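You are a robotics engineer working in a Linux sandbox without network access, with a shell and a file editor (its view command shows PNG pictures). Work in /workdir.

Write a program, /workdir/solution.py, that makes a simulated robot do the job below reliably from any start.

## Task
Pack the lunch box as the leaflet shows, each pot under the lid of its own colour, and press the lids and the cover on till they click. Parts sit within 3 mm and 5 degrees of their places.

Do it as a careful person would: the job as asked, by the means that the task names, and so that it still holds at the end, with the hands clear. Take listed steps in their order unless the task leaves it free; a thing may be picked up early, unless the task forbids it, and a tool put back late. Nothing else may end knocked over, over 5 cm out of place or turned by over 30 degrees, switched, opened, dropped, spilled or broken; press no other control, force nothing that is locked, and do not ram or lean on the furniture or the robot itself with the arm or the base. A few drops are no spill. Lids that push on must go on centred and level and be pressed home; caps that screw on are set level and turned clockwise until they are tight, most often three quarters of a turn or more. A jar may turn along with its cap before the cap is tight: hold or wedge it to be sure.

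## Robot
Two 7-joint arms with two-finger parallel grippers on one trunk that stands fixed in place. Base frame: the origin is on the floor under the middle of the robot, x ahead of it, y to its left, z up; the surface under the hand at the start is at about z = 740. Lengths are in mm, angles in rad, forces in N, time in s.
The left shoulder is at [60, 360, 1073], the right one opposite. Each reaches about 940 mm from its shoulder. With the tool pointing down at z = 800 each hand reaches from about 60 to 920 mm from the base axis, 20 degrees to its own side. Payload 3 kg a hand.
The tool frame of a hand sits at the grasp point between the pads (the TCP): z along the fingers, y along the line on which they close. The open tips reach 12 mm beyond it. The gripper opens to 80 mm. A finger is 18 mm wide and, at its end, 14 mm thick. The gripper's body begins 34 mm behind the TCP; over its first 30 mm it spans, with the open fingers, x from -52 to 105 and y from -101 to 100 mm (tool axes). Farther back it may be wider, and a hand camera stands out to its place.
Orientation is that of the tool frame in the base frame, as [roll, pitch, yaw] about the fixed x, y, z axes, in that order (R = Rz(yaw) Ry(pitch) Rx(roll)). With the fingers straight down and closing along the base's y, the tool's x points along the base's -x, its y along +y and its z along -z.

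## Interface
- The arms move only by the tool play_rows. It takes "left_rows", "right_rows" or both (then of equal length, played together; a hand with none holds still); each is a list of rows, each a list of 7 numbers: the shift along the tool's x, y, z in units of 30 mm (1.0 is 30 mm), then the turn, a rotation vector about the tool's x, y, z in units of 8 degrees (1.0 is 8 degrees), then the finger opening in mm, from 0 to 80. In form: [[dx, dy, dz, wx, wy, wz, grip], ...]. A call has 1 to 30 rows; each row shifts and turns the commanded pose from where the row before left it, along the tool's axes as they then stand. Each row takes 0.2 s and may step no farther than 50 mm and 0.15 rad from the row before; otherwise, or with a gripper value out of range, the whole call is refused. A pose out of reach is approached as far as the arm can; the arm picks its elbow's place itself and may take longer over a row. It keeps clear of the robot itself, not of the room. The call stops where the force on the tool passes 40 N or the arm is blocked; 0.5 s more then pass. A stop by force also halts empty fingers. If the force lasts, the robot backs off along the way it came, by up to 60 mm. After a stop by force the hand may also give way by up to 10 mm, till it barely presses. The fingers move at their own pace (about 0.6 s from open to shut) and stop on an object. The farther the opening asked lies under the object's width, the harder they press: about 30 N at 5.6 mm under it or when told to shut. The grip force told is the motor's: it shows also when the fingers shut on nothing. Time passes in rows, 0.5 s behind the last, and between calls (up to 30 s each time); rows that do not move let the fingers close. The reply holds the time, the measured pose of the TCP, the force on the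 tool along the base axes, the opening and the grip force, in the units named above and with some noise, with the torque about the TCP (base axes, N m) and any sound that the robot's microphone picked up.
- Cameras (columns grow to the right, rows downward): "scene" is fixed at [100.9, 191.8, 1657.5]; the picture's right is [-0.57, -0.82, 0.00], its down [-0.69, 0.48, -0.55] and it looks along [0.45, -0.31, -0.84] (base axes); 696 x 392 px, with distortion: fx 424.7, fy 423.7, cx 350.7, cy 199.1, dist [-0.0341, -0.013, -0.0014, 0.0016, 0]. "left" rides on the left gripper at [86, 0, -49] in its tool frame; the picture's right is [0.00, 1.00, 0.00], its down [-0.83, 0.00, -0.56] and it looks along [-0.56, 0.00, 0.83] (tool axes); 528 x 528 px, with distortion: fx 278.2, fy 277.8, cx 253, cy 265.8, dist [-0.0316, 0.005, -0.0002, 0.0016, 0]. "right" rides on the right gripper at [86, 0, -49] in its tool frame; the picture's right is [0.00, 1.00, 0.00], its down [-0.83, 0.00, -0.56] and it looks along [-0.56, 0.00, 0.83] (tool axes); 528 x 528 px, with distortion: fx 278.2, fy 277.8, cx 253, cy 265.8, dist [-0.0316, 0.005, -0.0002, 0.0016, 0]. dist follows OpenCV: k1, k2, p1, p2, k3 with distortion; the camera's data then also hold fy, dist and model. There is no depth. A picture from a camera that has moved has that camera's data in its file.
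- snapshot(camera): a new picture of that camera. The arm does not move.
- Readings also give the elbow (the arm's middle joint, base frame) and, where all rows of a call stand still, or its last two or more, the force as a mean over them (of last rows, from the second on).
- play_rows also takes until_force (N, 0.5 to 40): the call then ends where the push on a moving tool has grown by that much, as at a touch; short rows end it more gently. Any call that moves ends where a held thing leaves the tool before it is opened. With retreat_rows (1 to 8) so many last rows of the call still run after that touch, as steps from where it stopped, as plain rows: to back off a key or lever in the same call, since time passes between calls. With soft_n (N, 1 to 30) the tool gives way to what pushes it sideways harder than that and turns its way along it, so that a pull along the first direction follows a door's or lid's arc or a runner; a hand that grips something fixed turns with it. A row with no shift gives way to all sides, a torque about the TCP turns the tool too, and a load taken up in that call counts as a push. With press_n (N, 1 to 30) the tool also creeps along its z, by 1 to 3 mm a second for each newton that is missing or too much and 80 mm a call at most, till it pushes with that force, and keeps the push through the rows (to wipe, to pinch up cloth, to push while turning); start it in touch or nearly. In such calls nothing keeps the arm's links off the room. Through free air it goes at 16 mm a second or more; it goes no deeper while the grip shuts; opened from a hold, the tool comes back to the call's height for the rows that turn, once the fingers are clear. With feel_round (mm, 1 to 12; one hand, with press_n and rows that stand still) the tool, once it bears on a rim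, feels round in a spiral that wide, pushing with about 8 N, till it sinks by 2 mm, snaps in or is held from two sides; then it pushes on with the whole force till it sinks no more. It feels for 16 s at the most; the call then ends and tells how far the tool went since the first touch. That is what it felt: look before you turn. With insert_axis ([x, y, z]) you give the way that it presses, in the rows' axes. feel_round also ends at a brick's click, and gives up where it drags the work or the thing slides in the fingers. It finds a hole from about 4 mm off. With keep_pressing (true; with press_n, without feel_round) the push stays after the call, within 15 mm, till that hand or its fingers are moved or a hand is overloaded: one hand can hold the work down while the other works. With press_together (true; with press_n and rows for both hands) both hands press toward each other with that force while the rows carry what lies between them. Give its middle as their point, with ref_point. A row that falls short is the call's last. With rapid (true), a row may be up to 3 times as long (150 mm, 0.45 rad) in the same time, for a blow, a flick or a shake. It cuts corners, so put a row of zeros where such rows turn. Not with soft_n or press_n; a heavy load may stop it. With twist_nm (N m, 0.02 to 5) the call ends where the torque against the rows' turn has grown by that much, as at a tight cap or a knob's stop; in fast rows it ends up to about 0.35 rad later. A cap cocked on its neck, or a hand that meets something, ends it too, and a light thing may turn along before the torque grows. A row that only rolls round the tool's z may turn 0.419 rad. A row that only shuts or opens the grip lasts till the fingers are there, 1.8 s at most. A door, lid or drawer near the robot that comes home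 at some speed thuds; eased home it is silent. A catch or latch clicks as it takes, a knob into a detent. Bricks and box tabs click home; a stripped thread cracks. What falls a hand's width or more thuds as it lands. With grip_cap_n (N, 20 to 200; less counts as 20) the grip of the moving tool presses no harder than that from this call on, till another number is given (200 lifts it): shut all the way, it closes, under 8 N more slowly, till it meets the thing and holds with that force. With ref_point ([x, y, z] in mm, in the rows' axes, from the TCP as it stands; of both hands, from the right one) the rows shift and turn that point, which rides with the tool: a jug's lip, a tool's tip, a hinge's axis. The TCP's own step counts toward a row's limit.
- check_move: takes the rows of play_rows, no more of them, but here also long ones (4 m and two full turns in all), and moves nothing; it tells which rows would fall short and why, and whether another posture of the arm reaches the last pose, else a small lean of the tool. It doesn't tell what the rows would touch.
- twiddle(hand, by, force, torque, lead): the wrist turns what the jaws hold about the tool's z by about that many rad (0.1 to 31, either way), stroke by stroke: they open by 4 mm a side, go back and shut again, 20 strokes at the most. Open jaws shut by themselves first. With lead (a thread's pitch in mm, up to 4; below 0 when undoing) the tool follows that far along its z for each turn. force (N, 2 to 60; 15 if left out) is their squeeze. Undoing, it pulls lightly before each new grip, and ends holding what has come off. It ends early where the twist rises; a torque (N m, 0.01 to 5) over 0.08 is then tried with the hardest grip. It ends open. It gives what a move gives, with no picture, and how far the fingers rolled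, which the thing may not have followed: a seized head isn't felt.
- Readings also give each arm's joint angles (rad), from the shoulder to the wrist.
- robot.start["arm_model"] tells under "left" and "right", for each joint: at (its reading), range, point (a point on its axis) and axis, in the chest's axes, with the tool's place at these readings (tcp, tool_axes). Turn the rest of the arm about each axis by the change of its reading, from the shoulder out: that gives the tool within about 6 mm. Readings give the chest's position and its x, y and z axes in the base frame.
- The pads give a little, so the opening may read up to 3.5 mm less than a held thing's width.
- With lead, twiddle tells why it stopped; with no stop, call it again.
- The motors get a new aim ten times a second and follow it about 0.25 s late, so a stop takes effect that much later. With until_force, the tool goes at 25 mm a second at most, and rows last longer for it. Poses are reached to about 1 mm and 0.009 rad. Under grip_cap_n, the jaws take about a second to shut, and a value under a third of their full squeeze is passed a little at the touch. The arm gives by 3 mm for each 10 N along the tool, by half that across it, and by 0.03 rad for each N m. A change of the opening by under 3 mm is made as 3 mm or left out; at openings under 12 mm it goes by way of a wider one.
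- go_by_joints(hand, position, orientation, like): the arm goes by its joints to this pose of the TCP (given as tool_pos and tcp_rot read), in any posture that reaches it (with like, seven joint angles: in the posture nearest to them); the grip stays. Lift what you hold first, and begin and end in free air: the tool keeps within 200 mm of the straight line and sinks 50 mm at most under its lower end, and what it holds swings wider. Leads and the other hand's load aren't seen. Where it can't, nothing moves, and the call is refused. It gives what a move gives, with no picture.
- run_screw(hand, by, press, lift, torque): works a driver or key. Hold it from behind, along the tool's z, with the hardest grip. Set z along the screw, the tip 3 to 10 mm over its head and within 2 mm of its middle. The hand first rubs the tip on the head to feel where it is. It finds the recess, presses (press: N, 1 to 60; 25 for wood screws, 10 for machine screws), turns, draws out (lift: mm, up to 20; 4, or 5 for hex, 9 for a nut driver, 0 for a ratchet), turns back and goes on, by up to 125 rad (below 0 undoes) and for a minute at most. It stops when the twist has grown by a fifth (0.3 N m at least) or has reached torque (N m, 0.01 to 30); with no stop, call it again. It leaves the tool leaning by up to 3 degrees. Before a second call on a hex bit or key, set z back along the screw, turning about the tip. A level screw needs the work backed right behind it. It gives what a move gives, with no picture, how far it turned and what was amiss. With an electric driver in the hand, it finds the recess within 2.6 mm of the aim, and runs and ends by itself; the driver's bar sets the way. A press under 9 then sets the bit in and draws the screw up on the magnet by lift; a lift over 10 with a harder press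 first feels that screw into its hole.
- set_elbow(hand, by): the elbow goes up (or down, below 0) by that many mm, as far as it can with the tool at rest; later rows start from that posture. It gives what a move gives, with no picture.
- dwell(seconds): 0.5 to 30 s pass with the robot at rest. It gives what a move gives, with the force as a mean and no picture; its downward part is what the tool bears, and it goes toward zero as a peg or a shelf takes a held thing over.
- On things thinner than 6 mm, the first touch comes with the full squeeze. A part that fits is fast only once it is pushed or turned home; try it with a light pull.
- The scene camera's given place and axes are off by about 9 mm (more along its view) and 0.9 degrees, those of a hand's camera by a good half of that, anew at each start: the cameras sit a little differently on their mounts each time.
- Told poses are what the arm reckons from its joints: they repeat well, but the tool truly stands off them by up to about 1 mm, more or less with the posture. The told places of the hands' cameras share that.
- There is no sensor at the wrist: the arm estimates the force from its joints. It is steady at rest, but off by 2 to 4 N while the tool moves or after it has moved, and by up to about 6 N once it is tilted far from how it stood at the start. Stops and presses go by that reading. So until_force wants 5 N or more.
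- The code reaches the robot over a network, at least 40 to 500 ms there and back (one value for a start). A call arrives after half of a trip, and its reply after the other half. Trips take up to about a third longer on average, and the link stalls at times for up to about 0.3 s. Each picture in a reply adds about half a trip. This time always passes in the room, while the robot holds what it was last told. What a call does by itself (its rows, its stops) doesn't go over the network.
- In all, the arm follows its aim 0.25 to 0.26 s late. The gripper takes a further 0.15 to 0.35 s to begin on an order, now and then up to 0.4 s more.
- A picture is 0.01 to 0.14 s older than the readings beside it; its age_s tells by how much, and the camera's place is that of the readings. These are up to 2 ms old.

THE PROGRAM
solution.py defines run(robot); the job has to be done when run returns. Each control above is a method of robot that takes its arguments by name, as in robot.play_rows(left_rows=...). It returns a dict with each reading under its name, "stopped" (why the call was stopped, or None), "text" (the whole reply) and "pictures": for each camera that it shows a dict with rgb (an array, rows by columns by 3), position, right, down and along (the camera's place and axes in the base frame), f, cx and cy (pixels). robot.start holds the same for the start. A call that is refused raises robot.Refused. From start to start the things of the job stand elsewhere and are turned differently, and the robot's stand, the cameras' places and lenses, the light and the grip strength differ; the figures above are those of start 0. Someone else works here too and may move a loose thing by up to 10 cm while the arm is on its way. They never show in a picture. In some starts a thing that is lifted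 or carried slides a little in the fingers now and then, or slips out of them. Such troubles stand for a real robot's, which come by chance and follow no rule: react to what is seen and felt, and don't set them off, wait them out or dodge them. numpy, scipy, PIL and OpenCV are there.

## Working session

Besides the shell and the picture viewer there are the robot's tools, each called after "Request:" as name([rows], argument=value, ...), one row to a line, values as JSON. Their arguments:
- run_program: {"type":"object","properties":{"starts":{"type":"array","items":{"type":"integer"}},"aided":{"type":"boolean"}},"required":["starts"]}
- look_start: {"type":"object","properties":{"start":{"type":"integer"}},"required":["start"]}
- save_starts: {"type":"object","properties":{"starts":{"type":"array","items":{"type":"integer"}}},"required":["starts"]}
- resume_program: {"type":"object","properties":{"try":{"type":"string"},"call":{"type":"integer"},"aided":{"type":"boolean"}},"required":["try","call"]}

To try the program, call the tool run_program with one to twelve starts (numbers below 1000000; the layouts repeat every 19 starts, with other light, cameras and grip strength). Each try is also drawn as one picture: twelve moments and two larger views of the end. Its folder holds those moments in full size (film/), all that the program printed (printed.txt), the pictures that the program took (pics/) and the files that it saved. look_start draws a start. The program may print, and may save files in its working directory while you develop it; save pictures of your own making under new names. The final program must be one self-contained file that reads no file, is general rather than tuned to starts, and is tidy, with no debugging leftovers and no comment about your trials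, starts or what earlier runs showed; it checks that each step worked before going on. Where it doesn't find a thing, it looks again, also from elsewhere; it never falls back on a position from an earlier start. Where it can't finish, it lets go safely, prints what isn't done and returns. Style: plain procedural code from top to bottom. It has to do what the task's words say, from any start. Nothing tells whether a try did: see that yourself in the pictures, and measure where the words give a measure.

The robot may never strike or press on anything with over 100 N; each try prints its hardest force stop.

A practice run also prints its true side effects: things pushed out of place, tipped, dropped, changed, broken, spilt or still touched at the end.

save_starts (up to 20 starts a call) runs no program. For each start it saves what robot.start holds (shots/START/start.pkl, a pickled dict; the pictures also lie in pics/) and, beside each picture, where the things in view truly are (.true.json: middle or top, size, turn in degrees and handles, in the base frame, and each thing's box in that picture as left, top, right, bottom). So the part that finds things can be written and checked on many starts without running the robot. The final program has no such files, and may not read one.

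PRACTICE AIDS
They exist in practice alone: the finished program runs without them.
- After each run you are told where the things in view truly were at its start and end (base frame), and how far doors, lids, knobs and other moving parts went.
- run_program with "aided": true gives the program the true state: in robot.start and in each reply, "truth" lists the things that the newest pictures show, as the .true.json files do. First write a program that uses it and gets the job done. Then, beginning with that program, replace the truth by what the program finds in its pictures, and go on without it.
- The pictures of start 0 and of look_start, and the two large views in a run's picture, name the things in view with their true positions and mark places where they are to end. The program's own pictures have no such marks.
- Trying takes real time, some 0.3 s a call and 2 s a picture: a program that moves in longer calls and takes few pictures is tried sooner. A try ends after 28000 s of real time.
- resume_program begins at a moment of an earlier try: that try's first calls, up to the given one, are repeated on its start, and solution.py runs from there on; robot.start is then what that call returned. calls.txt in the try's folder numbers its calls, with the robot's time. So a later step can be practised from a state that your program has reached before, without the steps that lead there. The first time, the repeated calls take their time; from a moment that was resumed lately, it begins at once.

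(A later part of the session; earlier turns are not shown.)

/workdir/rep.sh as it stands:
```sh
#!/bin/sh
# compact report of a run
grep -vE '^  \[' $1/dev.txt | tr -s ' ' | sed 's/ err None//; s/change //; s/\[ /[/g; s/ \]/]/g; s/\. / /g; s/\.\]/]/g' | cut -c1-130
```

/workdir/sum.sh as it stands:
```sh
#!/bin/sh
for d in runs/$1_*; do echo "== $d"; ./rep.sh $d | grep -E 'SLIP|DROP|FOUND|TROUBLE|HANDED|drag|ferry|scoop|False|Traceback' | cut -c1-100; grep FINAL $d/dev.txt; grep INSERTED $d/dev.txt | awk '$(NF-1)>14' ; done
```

```bash
cd /workdir && ./sum.sh 032; for d in runs/032_*; do echo $d $(grep -c ELBOW $d/dev.txt) $(grep -c 'out of reach' $d/dev.txt) $(grep -c 'other arm' $d/dev.txt); done
```

```text
== runs/032_start132
DROP lean white divider rack
FOUND white divider pics 22-30 [523 -420 740 96] err [0 0.3 0] tilt 0/0 9s
DROP lean orange divider rack
FOUND orange divider pics 35-43 [589 -448 740 171] err [-0.4 -0.2 0] tilt 0/0 8s
DROP lean red lid box
FOUND red lid pics 60-68 [733 -255 755 91] err [-0.1 0.2 0.2] tilt 32/33 in box 6s
TAKE red lid right ferry cost 3 slant 30/2 w 56 [733 -255 755 148] 
TAKE green lid left ferry cost 269 slant 34/34 w 56 [899 140 740 165] 
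DROP lean ice pack box
FOUND ice pack pics 84-92 [752 -97 767 -172] err [-0.6 -0.2 0.5] tilt 29/29 13s
TAKE ice pack right scoop cost 185 slant 29/0 w 47 [752 -97 767 -172] 
FOUND ice pack pics 94-102 [484 -106 740 60] err [0.3 -0.2 0] tilt 0/0 14s
DROP lean spoon box
FOUND spoon pics 107-115 [628 -54 740 -162] err [0.1 -0.3 0] tilt 0/0 9s
TAKE spoon right ferry cost 74 slant 0/0 w 12 [629 -54 740 -162] 
FINAL wd 0.8/0/0 od 0.8/0/0 rp 1.3/0 yp 0.7/0 gp 0.3/0 bp 1.0/0 rl 1.3/0 yl 0.7/0 gl 0.3/0 bl 1.0/0 ip 1.2/0/0 ss 0.1/0/-1 cc 0.0/1/0
INSERTED white divider True 16 calls
== runs/032_start133
DROP lean white divider rack
FOUND white divider pics 22-30 [514 -384 742 -79] err [-0.2 0.8 0] tilt 90/90 10s
HANDED True
INSERTED white divider False 0 calls
DROP lean orange divider box
FOUND orange divider pics 36-44 [757 -339 742 5] err [0.2 -0.1 0] tilt 90/90 8s
TAKE orange divider right drag cost 121 slant 90/0 w 0 [757 -339 742 5] 
HANDED True
INSERTED orange divider False 0 calls
SPOT red lid False 0.00/139 [0 0 0 0] err [-14.1 49.5 0] tilt 0/0
FOUND red lid pics 67-75 [567 20 740 159] err [-0.2 -0.2 0] tilt 0/0 5s
DROP lean yellow lid box
FOUND yellow lid pics 80-88 [756 -125 752 -61] err [0.2 0.2 0] tilt 180/180 11s
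TAKE yellow lid right ferry cost 61 slant 180/0 w 56 [756 -125 752 -151] PASS
HANDED True
TAKE blue lid left ferry cost 43 slant 24/24 w 56 [818 42 740 -29] 
DROP lean ice pack box
FOUND ice pack pics 104-112 [600 -112 740 45] err [0.1 0.3 0] tilt 0/0 11s
DROP lean spoon box
FOUND spoon pics 117-125 [751 -308 740 -142] err [-0 -0.1 0] tilt 0/0 17s
TAKE spoon right drag cost 89 slant 0/0 w 0 [751 -308 740 -142] 
TAKE spoon right ferry cost 78 slant 0/0 w 12 [724 -333 740 -142] 
TAKE spoon right drag cost 91 slant 0/0 w 0 [724 -334 740 -142] 
FINAL wd 0.3/0/0 od 1.2/0/0 rp 1.3/0 yp 1.6/0 gp 0.3/0 bp 0.6/0 rl 1.3/0 yl 1.6/0 gl 0.3/0 bl 0.6/0 ip 2.5/0/0 ss 1.6/0/0 cc 0.0/1/0
INSERTED orange divider True 65 calls
INSERTED yellow lid True 16 calls
INSERTED blue lid True 27 calls
== runs/032_start134
DROP lean white divider rack
FOUND white divider pics 22-30 [508 -244 748 82] err [-1.1 0.1 -0.5] tilt 7/7 5s
DROP lean orange divider rack
FOUND orange divider pics 35-43 [547 -256 740 104] err [-1.5 -0 0] tilt 0/0 8s
TAKE yellow lid left ferry cost 16 slant 0/0 w 56 [734 159 740 -62] 
DROP lean green lid box
FOUND green lid pics 69-77 [587 -86 756 -148] err [-1.1 -0.6 -0.1] tilt 35/36 4s
TAKE green lid left ferry cost 4 slant 30/5 w 56 [587 -86 756 -16] 
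TAKE blue lid left ferry cost 77 slant 31/31 w 56 [893 144 740 -31] 
DROP lean ice pack box
FOUND ice pack pics 90-98 [555 -96 740 79] err [-1 -0.2 0] tilt 0/0 13s
DROP lean spoon box
FOUND spoon pics 103-111 [629 -192 753 -107] err [-0.8 0.2 -0.9] tilt 20/20 14s
TAKE spoon right ferry cost 11 slant 0/20 w 12 [629 -192 753 -107] 
FINAL wd 0.6/0/0 od 1.1/0/0 rp 0.7/0 yp 0.4/0 gp 1.5/0 bp 1.1/0 rl 0.7/0 yl 0.4/0 gl 1.5/0 bl 1.1/0 ip 1.8/0/-1 ss 0.1/0/0 cc 0.0/1/0
INSERTED blue lid True 52 calls
INSERTED cover True 17 calls
== runs/032_start135
DROP lean white divider rack
FOUND white divider pics 22-30 [614 -255 748 78] err [0.3 -0.2 0.7] tilt 58/58 9s
TAKE white divider right scoop cost 763 slant 58/6 w 29 [614 -255 748 78] 
FOUND white divider pics 32-40 [614 -255 748 78] err [0.2 -0.1 0.5] tilt 58/58 8s
TAKE white divider right scoop cost 839 slant 58/6 w 29 [614 -255 748 78] 
FOUND white divider pics 42-50 [614 -255 748 78] err [0.4 -0.2 0.4] tilt 59/59 7s
TAKE white divider right scoop cost 789 slant 59/0 w 29 [614 -255 748 78] 
FOUND white divider pics 52-60 [614 -255 748 78] err [0.3 -0.1 0.6] tilt 59/59 9s
TAKE white divider right scoop cost 859 slant 59/0 w 29 [614 -255 748 78] 
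FOUND white divider pics 62-70 [614 -255 748 78] err [0.4 -0.1 0.2] tilt 59/59 8s
TAKE white divider right scoop cost 919 slant 59/6 w 29 [614 -255 748 78] 
FOUND white divider pics 72-80 [613 -255 749 77] err [0.4 -0.1 1.2] tilt 61/61 9s
TAKE white divider right scoop cost 924 slant 61/6 w 30 [613 -255 749 77] 
FOUND white divider pics 82-90 [613 -255 748 77] err [0.2 -0 0.5] tilt 62/61 9s
TAKE white divider right scoop cost 939 slant 62/0 w 30 [613 -255 748 77] 
FOUND white divider pics 92-100 [613 -255 748 77] err [0.2 0 0.8] tilt 62/61 9s
TAKE white divider right scoop cost 948 slant 62/6 w 30 [613 -255 748 77] 
FOUND white divider pics 102-110 [613 -255 748 77] err [0.2 -0 0.7] tilt 62/61 7s
TAKE white divider right scoop cost 999 slant 62/6 w 30 [613 -255 748 77] 
FOUND white divider pics 112-120 [613 -255 748 77] err [0.3 -0 0.8] tilt 62/62 8s
TAKE white divider right scoop cost 1019 slant 62/0 w 30 [613 -255 748 77] 
FOUND white divider pics 122-130 [613 -255 748 76] err [0.2 -0 0.6] tilt 66/66 9s
TAKE white divider right scoop cost 1034 slant 66/0 w 31 [613 -255 748 76] 
FOUND white divider pics 132-140 [613 -255 748 76] err [0.2 -0 0.8] tilt 66/66 9s
TAKE white divider right scoop cost 1027 slant 66/6 w 31 [613 -255 748 76] 
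FOUND white divider pics 142-150 [612 -255 748 76] err [0.1 0.1 0.3] tilt 67/67 9s
TAKE white divider right scoop cost 1040 slant 67/0 w 31 [612 -255 748 76] 
FOUND white divider pics 152-160 [612 -255 748 75] err [0.1 0.1 0.2] tilt 66/67 10s
TAKE white divider right scoop cost 1055 slant 66/6 w 31 [612 -255 748 75] 
FOUND white divider pics 162-170 [612 -255 748 76] err [0.1 -0.1 0.5] tilt 67/67 8s
TROUBLE the white divider did not go into its place
DROP lean orange divider rack
FOUND orange divider pics 172-180 [616 -247 754 -89] err [-0.1 0 0.8] tilt 104/105 7s
TAKE orange divider right drag cost 424 slant 94/18 w 0 [616 -247 754 -89] 
FOUND orange divider pics 182-190 [618 -241 746 -174] err [0.4 -0.2 -0.3] tilt 90/90 11s
TAKE orange divider right drag cost 347 slant 108/18 w 0 [618 -241 746 -174] 
SPOT orange divider False 0.80/10 [0 0 0 -0] err [0.4 -0.2 -0.3] tilt 90/90
HANDED True
INSERTED yellow pot False 128 calls
INSERTED yellow pot False 123 calls
INSERTED yellow pot False 119 calls
INSERTED yellow pot False 121 calls
INSERTED yellow pot False 119 calls
INSERTED yellow pot False 121 calls
INSERTED yellow pot False 122 calls
TROUBLE too long
FINAL wd 277.7/-18/-0/T90 od 20.3/-1/4/T89 rp 5.4/0 yp 234.0/-4 gp 147.5/-4 bp 282.4/-4 rl 111.4/-37 yl 309.1/-37 gl 163.6/-37 bl 162.4/-37 ip 228.0/-4/31 ss 308.7/-33/-96 cc 317.8/-18/36
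INSERTED orange divider True 79 calls
INSERTED red pot True 88 calls
INSERTED yellow pot False 128 calls
INSERTED yellow pot False 123 calls
INSERTED yellow pot False 119 calls
INSERTED yellow pot False 121 calls
INSERTED yellow pot False 119 calls
INSERTED yellow pot False 121 calls
INSERTED yellow pot False 122 calls
== runs/032_start136
DROP lean white divider rack
FOUND white divider pics 22-30 [448 -403 742 -58] err [0.7 0.3 0] tilt 90/90 8s
HANDED True
DROP lean orange divider rack
FOUND orange divider pics 35-43 [463 -264 742 120] err [0.2 0.1 0] tilt 90/90 10s
HANDED True
TAKE blue lid left drag cost 115 slant 28/28 w 0 [897 179 740 180] 
SPOT blue lid False 0.00/120 [0 0 0 0] err [48.5 -5.8 0] tilt 0/0
FOUND blue lid pics 73-81 [850 185 740 31] err [0.6 -0.1 0] tilt 0/0 11s
TAKE blue lid left ferry cost 58 slant 12/12 w 56 [850 185 740 -14] 
DROP lean blue lid box
FOUND blue lid pics 84-92 [508 -243 759 -42] err [0.5 0.5 0.6] tilt 166/166 11s
TAKE blue lid right ferry cost 63 slant 170/4 w 56 [508 -243 759 91] PASS
HANDED True
SLIP blue lid
FOUND blue lid pics 95-103 [479 4 740 169] err [-0.7 0.1 0] tilt 0/0 11s
DROP lean ice pack box
FOUND ice pack pics 110-118 [469 -203 750 161] err [-0.1 -0.3 0.7] tilt 27/27 8s
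TAKE ice pack right ferry cost 14 slant 0/27 w 47 [469 -203 750 161] 
DROP lean spoon box
FOUND spoon pics 124-132 [578 -247 749 -43] err [0.8 -0.2 -2.5] tilt 174/180 9s
TAKE spoon right ferry cost 75 slant 180/6 w 12 [578 -247 749 -43] PASS
HANDED True
SLIP spoon
FOUND spoon pics 135-143 [553 -11 740 -85] err [-0.5 0.4 0] tilt 0/0 11s
FINAL wd 0.6/0/-0 od 0.6/0/-0 rp 1.1/0 yp 0.2/0 gp 0.5/0 bp 1.6/0 rl 1.1/0 yl 0.2/0 gl 0.5/0 bl 1.6/0 ip 1.5/0/-0 ss 0.8/0/1 cc 0.0/1/-0
INSERTED ice pack True 16 calls
== runs/032_start137
DROP lean white divider rack
FOUND white divider pics 22-30 [550 -367 768 -1] err [-0.4 0.9 0.4] tilt 14/14 11s
DROP lean orange divider rack
FOUND orange divider pics 35-43 [497 -399 749 73] err [-1 0.8 0.5] tilt 9/9 7s
DROP lean red lid box
FOUND red lid pics 60-68 [501 -5 756 132] err [-0.5 0.2 -0.3] tilt 34/35 in box 5s
TAKE red lid right ferry cost 3 slant 30/4 w 56 [501 -5 756 -106] 
TAKE yellow lid left ferry cost 43 slant 24/24 w 56 [777 252 740 89] 
DROP lean ice pack box
FOUND ice pack pics 87-95 [518 -154 753 26] err [0.2 0.9 0.2] tilt 40/40 10s
TAKE ice pack right ferry cost 20 slant 0/40 w 47 [518 -154 753 26] 
TAKE spoon right ferry cost 19 slant 0/0 w 12 [590 -112 740 -84] 
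DROP lean spoon rack
FOUND spoon pics 102-110 [440 -243 740 84] err [-0.3 -0.3 0] tilt 0/0 7s
TAKE spoon right ferry cost 73 slant 0/0 w 12 [440 -243 740 84] 
FINAL wd 0.4/0/0 od 1.0/0/0 rp 0.1/0 yp 0.7/0 gp 0.4/0 bp 0.5/0 rl 0.1/0 yl 0.7/0 gl 0.4/0 bl 0.5/0 ip 0.7/0/0 ss 0.7/0/0 cc 0.0/1/0
INSERTED orange divider True 17 calls
INSERTED red lid True 23 calls
== runs/032_start138
DROP lean white divider rack
FOUND white divider pics 22-30 [607 -257 740 83] err [0.1 -0.1 0] tilt 0/0 9s
DROP lean orange divider box
FOUND orange divider pics 35-43 [711 93 742 165] err [0.3 -1.3 0] tilt 90/90 13s
SLIP orange divider
FOUND orange divider pics 45-53 [811 124 742 -2] err [2.2 -0.4 0] tilt 90/90 10s
TAKE orange divider left drag cost 103 slant 90/0 w 0 [811 124 742 -2] 
HANDED True
INSERTED orange divider False 191 calls
INSERTED orange divider False 5 calls
INSERTED orange divider False 5 calls
INSERTED orange divider False 5 calls
INSERTED orange divider False 5 calls
INSERTED orange divider False 5 calls
INSERTED orange divider False 5 calls
INSERTED orange divider False 5 calls
INSERTED orange divider False 5 calls
INSERTED orange divider False 5 calls
INSERTED orange divider False 5 calls
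INSERTED orange divider False 5 calls
TROUBLE the orange divider did not go into its place
TROUBLE the right arm does not get out of the way
TROUBLE the right arm does not get out of the way
TAKE green pot right ferry cost 30 slant 12/12 w 49 [810 -82 740 33] 
TAKE green pot right ferry cost 30 slant 12/12 w 49 [812 -79 740 3] 
TAKE green pot right ferry cost 31 slant 12/12 w 49 [813 -79 740 -147] 
TAKE green pot right ferry cost 31 slant 12/12 w 49 [812 -79 740 -27] 
TAKE green pot right ferry cost 41 slant 24/24 w 49 [813 -79 740 -177] 
TAKE green pot right ferry cost 42 slant 12/12 w 49 [812 -79 740 153] 
TAKE green pot right ferry cost 47 slant 31/31 w 49 [812 -79 740 18] 
TAKE green pot right ferry cost 50 slant 31/31 w 49 [812 -79 740 -42] 
TAKE green pot right ferry cost 50 slant 12/12 w 49 [812 -79 740 63] 
TAKE green pot right ferry cost 51 slant 31/31 w 49 [812 -79 740 -12] 
TAKE green pot right ferry cost 51 slant 34/34 w 49 [812 -79 740 153] 
TAKE green pot right ferry cost 110 slant 12/12 w 49 [812 -80 740 33] 
TAKE green pot right ferry cost 110 slant 12/12 w 49 [812 -80 740 3] 
TAKE green pot right ferry cost 111 slant 12/12 w 49 [813 -80 740 -147] 
TROUBLE the green pot did not go into its place
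TROUBLE the right arm does not get out of the way
TROUBLE the right arm does not get out of the way
TROUBLE the right arm does not get out of the way
TROUBLE the right arm does not get out of the way
TAKE blue lid left ferry cost 71 slant 31/31 w 56 [877 285 740 47] 
TROUBLE the right arm does not get out of the way
TAKE ice pack right ferry cost 75 slant 0/0 w 47 [651 -240 740 -91] 
TAKE ice pack right ferry cost 75 slant 0/0 w 47 [651 -241 740 -91] 
TAKE ice pack right ferry cost 75 slant 0/0 w 47 [651 -240 740 -90] 
TAKE ice pack right ferry cost 75 slant 0/0 w 47 [650 -241 740 -90] 
TAKE ice pack right ferry cost 76 slant 0/0 w 47 [650 -241 740 -90] 
TAKE ice pack right ferry cost 76 slant 0/0 w 47 [651 -241 740 -90] 
TAKE ice pack right drag cost 24 slant 0/0 w 0 [651 -241 740 -90] 
TAKE ice pack right drag cost 24 slant 0/0 w 0 [651 -241 740 -90] 
TAKE ice pack right drag cost 25 slant 0/0 w 0 [651 -241 740 -90] 
TAKE ice pack right drag cost 25 slant 0/0 w 0 [651 -241 740 -90] 
TAKE ice pack right drag cost 25 slant 0/0 w 0 [651 -241 740 -90] 
TAKE ice pack right drag cost 26 slant 0/0 w 0 [651 -241 740 -90] 
TAKE ice pack right drag cost 26 slant 0/0 w 0 [650 -241 740 -90] 
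TAKE ice pack right drag cost 26 slant 0/0 w 0 [650 -241 740 -90] 
TROUBLE the ice pack did not go into its place
TAKE spoon right ferry cost 41 slant 24/24 w 12 [427 -203 740 10] 
TAKE spoon right ferry cost 41 slant 24/24 w 12 [426 -203 740 9] 
TAKE spoon right ferry cost 41 slant 24/24 w 12 [426 -203 740 9] 
TAKE spoon right ferry cost 41 slant 24/24 w 12 [426 -204 740 10] 
TAKE spoon right ferry cost 42 slant 24/24 w 12 [426 -204 740 10] 
TAKE spoon right ferry cost 42 slant 24/24 w 12 [427 -204 740 11] 
SPOT spoon False 1.00/25 [0 0 0 -0] err [-0.6 -0.7 0] tilt 0/0
FOUND spoon pics 149-157 [426 -204 755 -173] err [-0.9 -0.5 3.3] tilt 176/0 16s
TAKE spoon right ferry cost 74 slant 180/4 w 12 [426 -204 755 -173] PASS
TAKE spoon left ferry cost 75 slant 180/4 w 12 [426 -202 755 -171] PASS
TROUBLE the right arm does not get out of the way
PLACED red lid False [-140.81 -138.38] 0.00/0
PLACED yellow lid False [-120.1 88.96] 0.00/0
PLACED green lid False [-15.09 -148.22] 0.00/0
PLACED blue lid False [-308.83 221.32] 0.00/0
TAKE spoon right ferry cost 74 slant 180/4 w 12 [426 -202 755 -171] PASS
TAKE spoon left ferry cost 74 slant 180/4 w 12 [429 -204 755 -163] PASS
TROUBLE the right arm does not get out of the way
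PLACED red lid False [-141.29 -138.71] 0.00/0
PLACED yellow lid False [-120.72 88.69] 0.00/0
PLACED green lid False [-15.52 -148.47] 0.00/0
PLACED blue lid False [-309.5 220.92] 0.00/0
TAKE spoon right ferry cost 74 slant 180/4 w 12 [429 -204 755 -163] PASS
TAKE spoon left ferry cost 74 slant 180/4 w 12 [429 -204 755 -163] PASS
TROUBLE the right arm does not get out of the way
PLACED red lid False [-140.75 -138.58] 0.00/0
PLACED yellow lid False [-120.07 88.78] 0.00/2
PLACED green lid False [-15.01 -148.4] 0.00/0
PLACED blue lid False [-308.81 221.11] 1.00/8
TAKE spoon right ferry cost 74 slant 180/4 w 12 [429 -204 755 -163] PASS
TAKE spoon left ferry cost 74 slant 180/4 w 12 [429 -205 755 -161] PASS
TROUBLE the right arm does not get out of the way
PLACED red lid False [-141.42 -137.9] 0.00/0
PLACED yellow lid False [-119.96 89.16] 0.40/10
PLACED green lid False [-15.93 -148.15] 0.00/0
PLACED blue lid False [-308.46 222.13] 1.00/12
TAKE spoon right ferry cost 74 slant 180/4 w 12 [429 -205 755 -161] PASS
TAKE spoon left ferry cost 74 slant 180/4 w 12 [430 -205 755 -161] PASS
TROUBLE the right arm does not get out of the way
PLACED red lid False [-141.82 -136.99] 0.00/0
PLACED yellow lid False [-119.69 89.81] 0.36/14
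PLACED green lid False [-16.55 -147.61] 0.00/0
SPOT blue lid False 1.00/24 [0 0 0 -0] err [3.6 10 0] tilt 0/0
NOT FOUND blue lid 173 [876.0, 287.0, 746.0] 0
TROUBLE the right arm does not get out of the way
FINAL wd 2.9/11/-1/T10 od 430.2/-4/61 rp 148.9/-4 yp 199.2/-4 gp 206.8/-4 bp 258.2/-4 rl 199.5/-37 yl 145.0/-37 gl 149.0/-37 bl 381.9/-37 ip 165.7/-4/-89 ss 277.9/-33/12 cc 266.4/-18/-6
INSERTED orange divider False 191 calls
== runs/032_start139
DROP lean white divider box
FOUND white divider pics 22-30 [662 -129 764 180] err [-1.1 -0.3 1.9] tilt 134/127 9s
TAKE white divider right drag cost 201 slant 134/0 w 0 [662 -129 764 180] 
FOUND white divider pics 32-40 [659 -131 760 -177] err [-0.5 -1 1.9] tilt 125/117 9s
TAKE white divider right drag cost 250 slant 125/0 w 0 [659 -131 760 -177] 
FOUND white divider pics 42-50 [658 -127 742 -178] err [-0.8 0.6 0] tilt 90/90 8s
TAKE white divider right drag cost 283 slant 90/0 w 0 [658 -127 742 -178] 
TAKE white divider right drag cost 138 slant 90/0 w 0 [618 -130 742 -178] 
HANDED True
DROP lean orange divider box
FOUND orange divider pics 58-66 [584 -133 740 170] err [-0.8 0.7 0] tilt 0/0 8s
PLACED orange divider False [-0.11 -0.45] 0.10/77
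FOUND orange divider pics 71-79 [631 -1 756 1] err [-0.6 -0.1 0.2] tilt 7/7 in box 8s
DROP lean yellow lid rack
FOUND yellow lid pics 104-112 [520 -327 748 25] err [-0.6 0.4 0.6] tilt 16/16 7s
TAKE yellow lid right ferry cost 3 slant 20/4 w 56 [520 -327 748 98] 
DROP lean ice pack box
FOUND ice pack pics 124-132 [628 102 764 -16] err [-0.5 0.4 0.7] tilt 90/90 11s
TAKE ice pack left ferry cost 75 slant 90/0 w 34 [628 102 764 -16] PASS
HANDED False
FOUND ice pack pics 134-142 [421 -57 764 -50] err [-0.5 0.8 0.7] tilt 90/90 11s
TAKE ice pack left ferry cost 74 slant 90/0 w 34 [421 -57 764 -50] PASS
HANDED True
TAKE spoon right ferry cost 43 slant 12/12 w 12 [457 -379 740 18] 
DROP lean spoon box
FOUND spoon pics 149-157 [470 12 749 12] err [0 1.1 -2.5] tilt 175/180 7s
TAKE spoon right ferry cost 75 slant 180/5 w 12 [470 12 749 12] PASS
HANDED True
FINAL wd 0.6/0/0 od 0.6/0/0 rp 0.6/0 yp 0.6/0 gp 1.1/0 bp 1.2/0 rl 0.6/0 yl 0.6/0 gl 1.1/0 bl 1.2/0 ip 0.4/0/-1 ss 1.6/0/-1 cc 0.0/1/0
INSERTED white divider True 21 calls
INSERTED orange divider True 36 calls
INSERTED orange divider True 32 calls
INSERTED green lid True 15 calls
INSERTED cover True 15 calls
runs/032_start132 13 0 0
runs/032_start133 148 0 0
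runs/032_start134 80 0 0
runs/032_start135 309 0 0
runs/032_start136 73 0 0
runs/032_start137 145 0 0
runs/032_start138 390 234 0
runs/032_start139 174 0 0
```

```bash
cd /workdir && grep ELBOW runs/032_start133/dev.txt | head -40 | cut -c1-200; echo; grep ELBOW runs/032_start132/dev.txt | cut -c1-200
```

```text
  [63] ELBOW take_turn>park>raise_elbow left [74.0, 225.0, 1370.0] -> [42.9, 265.0, 1385.1] [-1.014, -0.51, 0.454, 2.672, 0.262, 0.955, -0.768] None
  [127] ELBOW hand_over>take_turn>raise_elbow left [82.0, 209.9, 1362.0] -> [129.9, 313.1, 1388.8] [-1.192, -0.044, 1.623, 2.58, 0.087, 0.569, 0.56] None
  [129] ELBOW take_turn>park>raise_elbow right [121.0, -224.9, 1364.0] -> [75.0, -272.9, 1387.9] [-1.216, -0.456, 0.56, 2.611, 0.297, 0.948, -0.876] None
  [150] ELBOW sight_seat>take_turn>raise_elbow right [72.9, -92.1, 1259.0] -> [143.1, -136.0, 1295.0] [-1.782, -0.585, 2.71, 2.126, 0.483, 0.52, -0.995] None
  [168] ELBOW approach>take_turn>raise_elbow right [271.1, -181.0, 1247.0] -> [291.9, -267.1, 1283.9] [-2.66, -0.623, 2.834, 1.819, 0.269, 0.738, -2.424] None
  [186] ELBOW circle>take_turn>raise_elbow right [316.1, -198.9, 1197.1] -> [320.9, -285.0, 1254.1] [-2.726, -0.749, 2.679, 1.613, 0.412, 0.871, -0.424] None
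  [220] ELBOW approach>take_turn>raise_elbow right [290.9, -195.1, 1235.2] -> [303.0, -294.0, 1280.9] [-2.759, -0.639, 2.78, 1.988, 0.398, 0.583, -2.604] None
  [241] ELBOW hand_over>take_turn>raise_elbow left [75.2, 193.9, 1354.1] -> [133.0, 316.0, 1387.7] [-1.333, -0.031, 1.759, 2.578, 0.052, 0.56, 0.588] None
  [243] ELBOW take_turn>park>raise_elbow right [173.1, -179.1, 1320.1] -> [45.0, -311.0, 1396.0] [-0.885, -0.394, 0.241, 2.609, 0.112, 0.922, -0.731] None
  [252] ELBOW take_turn>park>raise_elbow left [-92.2, 528.0, 1308.0] -> [-68.9, 461.0, 1356.2] [-2.857, 0.67, 2.32, 2.653, -0.55, 1.056, -0.119] None
  [253] ELBOW take_turn>park>raise_elbow left [-68.9, 461.0, 1356.2] -> [-68.9, 460.9, 1355.1] [-2.857, 0.67, 2.32, 2.653, -0.552, 1.056, -0.119] None
  [254] ELBOW take_turn>park>raise_elbow left [-68.9, 460.9, 1355.1] -> [-68.9, 460.9, 1355.1] [-2.857, 0.67, 2.32, 2.653, -0.552, 1.056, -0.119] None
  [266] ELBOW sight_seat>take_turn>raise_elbow right [296.0, -252.0, 1271.0] -> [233.9, -196.0, 1296.0] [0.677, 0.569, 0.225, 2.079, -0.237, 0.517, -0.501] None
  [267] ELBOW take_turn>park>raise_elbow left [-68.8, 460.9, 1355.0] -> [-70.0, 461.1, 1355.1] [-2.855, 0.672, 2.318, 2.653, -0.552, 1.056, -0.117] None
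  [268] ELBOW take_turn>park>raise_elbow left [-70.0, 461.1, 1355.1] -> [-70.0, 461.1, 1355.1] [-2.855, 0.672, 2.318, 2.653, -0.552, 1.056, -0.117] None
  [269] ELBOW take_turn>park>raise_elbow left [-70.0, 461.1, 1355.1] -> [-70.0, 461.1, 1355.1] [-2.855, 0.672, 2.318, 2.653, -0.552, 1.056, -0.117] None
  [287] ELBOW take_turn>park>raise_elbow left [-69.9, 461.9, 1355.0] -> [-69.9, 461.9, 1355.0] [-2.854, 0.672, 2.318, 2.653, -0.553, 1.058, -0.115] None
  [288] ELBOW take_turn>park>raise_elbow left [-69.9, 461.9, 1355.0] -> [-69.9, 461.9, 1355.0] [-2.854, 0.672, 2.318, 2.653, -0.553, 1.058, -0.115] None
  [289] ELBOW take_turn>park>raise_elbow left [-69.9, 461.9, 1355.0] -> [-69.9, 461.9, 1355.0] [-2.854, 0.672, 2.318, 2.653, -0.553, 1.058, -0.115] None
  [307] ELBOW take_turn>park>raise_elbow left [-69.9, 461.9, 1355.0] -> [-69.9, 461.9, 1355.0] [-2.854, 0.674, 2.316, 2.653, -0.553, 1.058, -0.115] None
  [308] ELBOW take_turn>park>raise_elbow left [-69.9, 461.9, 1355.0] -> [-69.9, 461.9, 1355.0] [-2.854, 0.674, 2.316, 2.653, -0.553, 1.058, -0.115] None
  [309] ELBOW take_turn>park>raise_elbow left [-69.9, 461.9, 1355.0] -> [-69.9, 461.9, 1355.0] [-2.854, 0.674, 2.316, 2.653, -0.553, 1.058, -0.115] None
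  [318] ELBOW take_turn>park>raise_elbow left [-69.9, 461.9, 1355.0] -> [-69.9, 461.9, 1355.0] [-2.852, 0.674, 2.316, 2.653, -0.555, 1.058, -0.115] None
  [319] ELBOW take_turn>park>raise_elbow left [-69.9, 461.9, 1355.0] -> [-69.9, 461.9, 1355.0] [-2.852, 0.674, 2.316, 2.653, -0.555, 1.058, -0.115] None
  [320] ELBOW take_turn>park>raise_elbow left [-69.9, 461.9, 1355.0] -> [-69.9, 461.9, 1355.0] [-2.852, 0.674, 2.316, 2.653, -0.555, 1.058, -0.115] None
  [336] ELBOW take_turn>park>raise_elbow left [-69.9, 461.9, 1355.0] -> [-69.9, 461.9, 1355.0] [-2.852, 0.674, 2.316, 2.653, -0.555, 1.058, -0.115] None
  [337] ELBOW take_turn>park>raise_elbow left [-69.9, 461.9, 1355.0] -> [-69.9, 461.9, 1355.0] [-2.852, 0.674, 2.316, 2.653, -0.555, 1.058, -0.115] None
  [338] ELBOW take_turn>park>raise_elbow left [-69.9, 461.9, 1355.0] -> [-69.9, 461.9, 1355.0] [-2.852, 0.674, 2.316, 2.653, -0.555, 1.058, -0.115] None
  [347] ELBOW take_turn>park>raise_elbow left [-69.9, 461.9, 1355.0] -> [-69.9, 461.9, 1355.0] [-2.852, 0.674, 2.316, 2.653, -0.555, 1.058, -0.115] None
  [348] ELBOW take_turn>park>raise_elbow left [-69.9, 461.9, 1355.0] -> [-69.9, 461.9, 1355.0] [-2.852, 0.674, 2.316, 2.653, -0.555, 1.058, -0.115] None
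  [349] ELBOW take_turn>park>raise_elbow left [-69.9, 461.9, 1355.0] -> [-69.9, 461.9, 1355.0] [-2.852, 0.674, 2.316, 2.653, -0.555, 1.058, -0.115] None
  [365] ELBOW take_turn>park>raise_elbow left [-69.9, 461.9, 1355.0] -> [-69.9, 461.9, 1355.0] [-2.85, 0.675, 2.314, 2.653, -0.557, 1.058, -0.113] None
  [366] ELBOW take_turn>park>raise_elbow left [-69.9, 461.9, 1355.0] -> [-69.9, 461.9, 1355.0] [-2.85, 0.675, 2.314, 2.653, -0.557, 1.058, -0.113] None
  [367] ELBOW take_turn>park>raise_elbow left [-69.9, 461.9, 1355.0] -> [-69.9, 461.9, 1355.0] [-2.85, 0.675, 2.314, 2.653, -0.557, 1.058, -0.113] None
  [377] ELBOW take_turn>park>raise_elbow left [-70.1, 463.1, 1353.9] -> [-70.1, 463.1, 1353.9] [-2.85, 0.675, 2.313, 2.653, -0.557, 1.059, -0.113] None
  [378] ELBOW take_turn>park>raise_elbow left [-70.1, 463.1, 1353.9] -> [-70.1, 463.1, 1353.9] [-2.848, 0.675, 2.313, 2.653, -0.557, 1.059, -0.113] None
  [379] ELBOW take_turn>park>raise_elbow left [-70.1, 463.1, 1353.9] -> [-70.1, 463.1, 1353.9] [-2.848, 0.675, 2.313, 2.653, -0.557, 1.059, -0.113] None
  [396] ELBOW take_turn>park>raise_elbow left [-70.1, 463.1, 1353.9] -> [-70.1, 463.1, 1353.9] [-2.848, 0.677, 2.313, 2.653, -0.559, 1.059, -0.112] None
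  [397] ELBOW take_turn>park>raise_elbow left [-70.1, 463.1, 1353.9] -> [-70.1, 463.1, 1353.9] [-2.848, 0.677, 2.313, 2.653, -0.559, 1.059, -0.112] None
  [398] ELBOW take_turn>park>raise_elbow left [-70.1, 463.1, 1353.9] -> [-70.1, 463.1, 1353.9] [-2.848, 0.677, 2.313, 2.653, -0.559, 1.059, -0.112] None

  [64] ELBOW take_turn>park>raise_elbow left [69.9, 230.1, 1372.9] -> [35.9, 274.9, 1387.9] [-0.937, -0.494, 0.379, 2.677, 0.222, 0.937, -0.738] None
  [102] ELBOW approach>take_turn>raise_elbow right [141.0, -614.0, 1261.1] -> [180.1, -445.0, 1364.9] [-1.07, 0.262, 0.887, 2.499, -0.412, 0.515, -2.847] None
  [175] ELBOW approach>take_turn>raise_elbow right [209.0, -516.9, 1318.1] -> [226.2, -440.1, 1343.0] [-0.651, 0.36, 0.466, 2.272, -0.291, 0.567, -2.937] None
  [371] ELBOW approach>take_turn>raise_elbow right [159.7, -119.9, 1270.9] -> [159.7, -119.9, 1270.9] [1.395, 0.719, -0.754, 2.428, -0.367, -0.23, 1.234] None
  [611] ELBOW sight_seat>take_turn>raise_elbow right [139.1, -144.1, 1304.0] -> [183.1, -200.0, 1329.9] [-2.028, -0.431, 2.635, 2.379, 0.511, 0.436, -0.888] None
  [625] ELBOW approach>take_turn>raise_elbow right [244.9, -172.8, 1267.0] -> [270.7, -246.9, 1294.9] [-2.545, -0.578, 2.833, 1.906, 0.264, 0.7, 0.024] None
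  [641] ELBOW circle>take_turn>raise_elbow right [205.1, -135.0, 1259.9] -> [245.0, -212.2, 1297.1] [-2.342, -0.571, 2.775, 1.845, 0.276, 0.789, 0.185] None
  [685] ELBOW approach>take_turn>raise_elbow right [201.0, -87.9, 1186.0] -> [264.0, -179.0, 1252.0] [-2.309, -0.747, 2.78, 1.792, 0.394, 0.675, -0.065] None
  [703] ELBOW approach>take_turn>raise_elbow right [182.0, -142.2, 1283.0] -> [215.0, -184.9, 1301.0] [-2.157, -0.557, 2.745, 2.224, 0.489, 0.447, -0.328] None
  [713] ELBOW sight_seat>take_turn>raise_elbow right [170.9, -156.2, 1302.9] -> [204.9, -202.0, 1319.0] [-2.178, -0.473, 2.779, 2.353, 0.447, 0.38, -0.305] None
  [748] ELBOW approach>take_turn>raise_elbow right [230.9, -137.1, 1239.1] -> [261.9, -220.0, 1288.1] [-2.381, -0.618, 2.655, 1.895, 0.415, 0.731, -0.848] None
  [757] ELBOW sight_seat>take_turn>raise_elbow right [335.1, -243.1, 1203.9] -> [335.1, -305.9, 1240.1] [-2.817, -0.801, 2.681, 1.646, 0.454, 0.801, -1.662] None
  [773] ELBOW park>raise_elbow right [101.3, -243.0, 1374.9] -> [63.9, -284.0, 1390.9] [-1.114, -0.435, 0.466, 2.611, 0.232, 0.935, -0.827] None
```

```bash
cd /workdir && n=$(grep -n 'HANDED True' runs/032_start138/dev.txt | head -1 | cut -d: -f1); sed -n "$((n-22)),$((n+45))p" runs/032_start138/dev.txt | cut -c1-230
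```

```text
  [234] deliver>take>line_up l n=4 pos [747.9 158.  760.1] F [-1.3 -1.1  0.4] w 40.0 0.1
  [235] deliver>take>line_up l n=4 pos [748.2 158.1 759.6] F [-0.7 -1.1  0.3] w 40.0 0.0
  [236] deliver>take>lower l n=3 pos [748.3 158.1 753.2] F [-1.8 -0.6  4.1] w 40.1 0.4
  [237] take>shut_on>set_grip l n=3 pos [748.5 157.6 753.2] F [-0.7 -1.   2. ] w 30.8 39.1 stops so far: 1, the hardest at 40 N stopped in row 1 (left hand): the force on the tool passed its limit at 40 N (the readings are from af
  [238] take>shut_on>set_grip l n=3 pos [748.5 157.7 753.1] F [-0.4 -0.6  1.4] w 30.8 38.9 stops so far: 1, the hardest at 40 N
  [239] deliver>rise>move l n=7 pos [748.3 157.5 778. ] F [ 0.8 -0.2  0.4] w 30.8 38.9 stops so far: 1, the hardest at 40 N
  [240] hand_over>travel>move l n=4 pos [748.3 157.7 861.3] F [-0.4  0.   0.5] w 30.8 39.1 stops so far: 1, the hardest at 40 N
  [241] hand_over>travel>move l n=24 pos [533.8 179.1 861.5] F [ 0.   0.1 -0.5] w 30.8 38.6 stops so far: 1, the hardest at 40 N
  [242] hand_over>travel>move r n=16 pos [ 467.9 -174.6 1022. ] F [0.3 0.8 1.5] w 27.6 0.2 stops so far: 1, the hardest at 40 N
  [243] hand_over>travel>move r n=6 pos [ 466.7 -175.8  901.3] F [0.4 1.  0.4] w 27.6 0.1 stops so far: 1, the hardest at 40 N
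  [244] hand_over>hand_over>move l n=8 pos [533.8   9.3 861.1] F [-0.5 -1.6  0.3] w 30.8 39.2 stops so far: 1, the hardest at 40 N
  [245] hand_over>hand_over>move r n=11 pos [478.9 -27.4 918.4] F [ 1.2  2.8 -1.6] w 27.6 0.1 stops so far: 1, the hardest at 40 N
  [246] hand_over>hand_over>move r n=11 pos [468.9  -6.2 899.8] F [1.6 1.6 0.1] w 27.6 0.1 stops so far: 1, the hardest at 40 N
  [247] hand_over>shut_on>set_grip r n=3 pos [468.9  -6.4 899.8] F [ 0.5  1.7 -0.1] w 3.2 38.8 stops so far: 1, the hardest at 40 N
  [248] hand_over>hand_over>set_grip l n=3 pos [534.    9.7 861.1] F [-0.2 -1.1  1. ] w 46.8 0.0 stops so far: 1, the hardest at 40 N
  [249] hand_over>hand_over>move l n=13 pos [532.7 179.1 861.7] F [ 0.  -0.1  1.1] w 46.8 0.1 stops so far: 1, the hardest at 40 N
  [250] hand_over>hand_over>move r n=8 pos [ 466.9 -176.7  900.7] F [1.  2.5 0.8] w 3.2 39.6 stops so far: 1, the hardest at 40 N
  [251] ELBOW hand_over>take_turn>raise_elbow right [75.0, -193.0, 1352.9] -> [130.0, -310.0, 1388.0] [-1.286, -0.051, 1.723, 2.566, 0.084, 0.581, 0.581] None
  [252] take_turn>park>move l n=28 pos [ 377.9  559.6 1020.3] F [-0.8 -0.3  1.3] w 46.8 0.1 stops so far: 1, the hardest at 40 N
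  [253] ELBOW take_turn>park>raise_elbow left [-94.0, 530.0, 1306.1] -> [-70.0, 461.0, 1355.1] [-2.857, 0.674, 2.318, 2.653, -0.552, 1.056, -0.122] None
  [254] ELBOW take_turn>park>raise_elbow left [-70.0, 461.0, 1355.1] -> [-70.0, 461.0, 1355.1] [-2.857, 0.674, 2.316, 2.653, -0.553, 1.056, -0.122] None
  [255] ELBOW take_turn>park>raise_elbow left [-70.0, 461.0, 1355.1] -> [-70.0, 461.0, 1355.1] [-2.857, 0.674, 2.316, 2.653, -0.553, 1.056, -0.122] None
HANDED True
  [256] ELBOW take_turn>park>raise_elbow left [-70.0, 461.0, 1355.1] -> [-70.0, 461.0, 1355.1] [-2.857, 0.674, 2.316, 2.653, -0.553, 1.056, -0.122] None
  [257] ELBOW take_turn>park>raise_elbow left [-70.0, 461.0, 1355.1] -> [-70.0, 461.0, 1355.1] [-2.857, 0.674, 2.316, 2.653, -0.553, 1.056, -0.122] None
  [258] ELBOW take_turn>park>raise_elbow left [-70.0, 461.0, 1355.1] -> [-70.0, 461.0, 1355.1] [-2.857, 0.674, 2.316, 2.653, -0.553, 1.056, -0.122] None
  [259] sight_seat>travel>move r n=10 pos [653.7 -12.4 897.3] F [ 0.7  1.1 -0.1] w 3.2 38.8 stops so far: 1, the hardest at 40 N
  [260] sight_seat>travel>move r n=3 pos [653.6 -12.6 839.8] F [ 1.8  1.4 -0.1] w 3.2 38.7 stops so far: 1, the hardest at 40 N
  [261] PIC 56 insert>insert>sight_seat
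HOLD orange divider [-1.5  0.4  0.  -0.5] 0.98/91 err [ 2.3 -0.4  0.3] tilt 1/1
SPOT box True 0.83/320 change [-0.9  1.3  0.  -0.2] err [1.8 0.2 0. ] tilt 0/0
  [262] insert>insert>move r n=7 pos [654.2  14.4 831.8] F [ 1.3 -1.  -0.8] w 3.2 38.6 stops so far: 1, the hardest at 40 N
  [263] insert>line_up>move r n=3 pos [654.3  14.3 817.7] F [1.3 0.9 4.5] w 3.2 39.2 stops so far: 1, the hardest at 40 N
  [264] insert>insert>line_up r n=4 pos [654.   14.6 816.4] F [1.7 1.6 3.5] w 3.2 39.3 stops so far: 1, the hardest at 40 N stopped in row 2 (right hand): the force on the tool changed by as much as was asked; the commanded pose n
  [265] insert>insert>move r n=4 pos [650.8  15.2 833.1] F [ 1.7  1.8 -1.1] w 3.2 38.6 stops so far: 1, the hardest at 40 N
  [266] ELBOW take_turn>park>raise_elbow left [-70.9, 460.9, 1355.0] -> [-70.9, 460.9, 1355.0] [-2.857, 0.675, 2.316, 2.653, -0.555, 1.056, -0.12] None
  [267] ELBOW take_turn>park>raise_elbow left [-70.9, 460.9, 1355.0] -> [-70.9, 460.9, 1355.0] [-2.857, 0.675, 2.316, 2.653, -0.555, 1.056, -0.12] None
  [268] ELBOW take_turn>park>raise_elbow left [-70.9, 460.9, 1355.0] -> [-70.9, 460.9, 1355.0] [-2.857, 0.675, 2.316, 2.653, -0.555, 1.056, -0.12] None
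  [269] sight_seat>travel>move r n=2 pos [650.5  15.  840.9] F [0.4 2.3 0.8] w 3.2 39.0 stops so far: 1, the hardest at 40 N
  [270] sight_seat>travel>move r n=2 pos [650.2 -11.9 841.2] F [1.7 0.9 0. ] w 3.2 38.9 stops so far: 1, the hardest at 40 N
  [271] PIC 57 insert>insert>sight_seat
HOLD orange divider [ 2.6  0.  -2.4 -0.2] 0.98/94 err [ 1.6 -0.7 -2. ] tilt 5/1
SPOT box True 0.86/311 change [-0.2  0.1  0.   0.1] err [1.9 0.4 0. ] tilt 0/0
  [272] insert>insert>move r n=7 pos [650.7  14.6 833. ] F [2.3 0.2 0.1] w 3.2 39.7 stops so far: 1, the hardest at 40 N
  [273] insert>line_up>move r n=3 pos [650.7  14.6 817.7] F [-0.4  1.4  0.3] w 3.2 38.8 stops so far: 1, the hardest at 40 N
  [274] insert>insert>line_up r n=4 pos [652.   14.9 814.9] F [-0.1  1.9  1.4] w 3.2 39.7 stops so far: 1, the hardest at 40 N stopped in row 3 (right hand): the force on the tool changed by as much as was asked; the commanded pos
  [275] insert>insert>move r n=5 pos [650.4  14.5 833.4] F [ 1.5 -0.2 -1.7] w 3.2 38.9 stops so far: 1, the hardest at 40 N
  [276] ELBOW sight_seat>take_turn>raise_elbow right [218.0, -114.0, 1218.1] -> [253.1, -160.1, 1245.0] [-2.224, -0.778, 2.745, 1.641, 0.323, 0.723, 0.44] None
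  [277] ELBOW take_turn>park>raise_elbow left [-71.0, 461.9, 1353.9] -> [-70.9, 462.0, 1354.9] [-2.855, 0.675, 2.316, 2.653, -0.555, 1.056, -0.12] None
  [278] ELBOW take_turn>park>raise_elbow left [-70.9, 462.0, 1354.9] -> [-70.9, 462.0, 1354.9] [-2.855, 0.675, 2.316, 2.653, -0.555, 1.056, -0.12] None
  [279] ELBOW take_turn>park>raise_elbow left [-70.9, 462.0, 1354.9] -> [-70.9, 462.0, 1354.9] [-2.855, 0.675, 2.316, 2.653, -0.555, 1.056, -0.12] None
  [280] sight_seat>travel>move r n=2 pos [649.9  14.3 841.1] F [ 0.9  0.7 -1.9] w 3.2 39.1 stops so far: 1, the hardest at 40 N
  [281] sight_seat>travel>move r n=2 pos [649.3 -11.7 841.4] F [ 1.1  1.  -0.4] w 3.2 39.4 stops so far: 1, the hardest at 40 N
  [282] PIC 58 insert>insert>sight_seat
HOLD orange divider [-0.  -0.1 -0.   0.1] 0.99/94 err [ 1.4  0.2 -2.2] tilt 0/4
SPOT box True 0.74/314 change [-0.1  2.   0.   0.1] err [3.9 0.5 0. ] tilt 0/0
  [283] insert>insert>move r n=7 pos [651.   14.5 833.1] F [1.6 0.1 0.9] w 3.2 39.1 stops so far: 1, the hardest at 40 N
  [284] insert>line_up>move r n=3 pos [651.6  14.2 817.6] F [-0.7  1.7  1.6] w 3.2 38.8 stops so far: 1, the hardest at 40 N
  [285] insert>insert>line_up r n=4 pos [651.8  14.6 814.9] F [0.8 0.8 2.2] w 3.2 39.4 stops so far: 1, the hardest at 40 N stopped in row 4 (right hand): the force on the tool changed by as much as was asked; the commanded pose n
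  [286] insert>insert>move r n=5 pos [651.6  15.  832.6] F [ 1.8  0.4 -1.3] w 3.2 39.3 stops so far: 1, the hardest at 40 N
  [287] ELBOW take_turn>park>raise_elbow left [-71.1, 461.9, 1353.8] -> [-71.1, 461.9, 1353.8] [-2.855, 0.675, 2.314, 2.653, -0.555, 1.056, -0.12] None
  [288] ELBOW take_turn>park>raise_elbow left [-71.1, 461.9, 1353.8] -> [-71.1, 461.9, 1353.8] [-2.855, 0.675, 2.314, 2.653, -0.555, 1.056, -0.12] None
  [289] ELBOW take_turn>park>raise_elbow left [-71.1, 461.9, 1353.8] -> [-71.1, 461.9, 1353.8] [-2.855, 0.675, 2.314, 2.653, -0.555, 1.056, -0.12] None
  [290] sight_seat>travel>move r n=2 pos [651.5  14.8 840.6] F [ 0.1  0.8 -1. ] w 3.2 38.9 stops so far: 1, the hardest at 40 N
  [291] sight_seat>travel>move r n=2 pos [651.7 -12.  840.5] F [-0.1  2.1 -0.5] w 3.2 39.2 stops so far: 1, the hardest at 40 N
  [292] PIC 59 insert>insert>sight_seat
HOLD orange divider [-0.   0.1  0.  -0.1] 0.99/95 err [ 1.6 -0.2 -2.2] tilt 0/5
SPOT box True 0.78/324 change [ 0.1 -0.7  0.  -0.1] err [3.2 0.4 0. ] tilt 0/0
```

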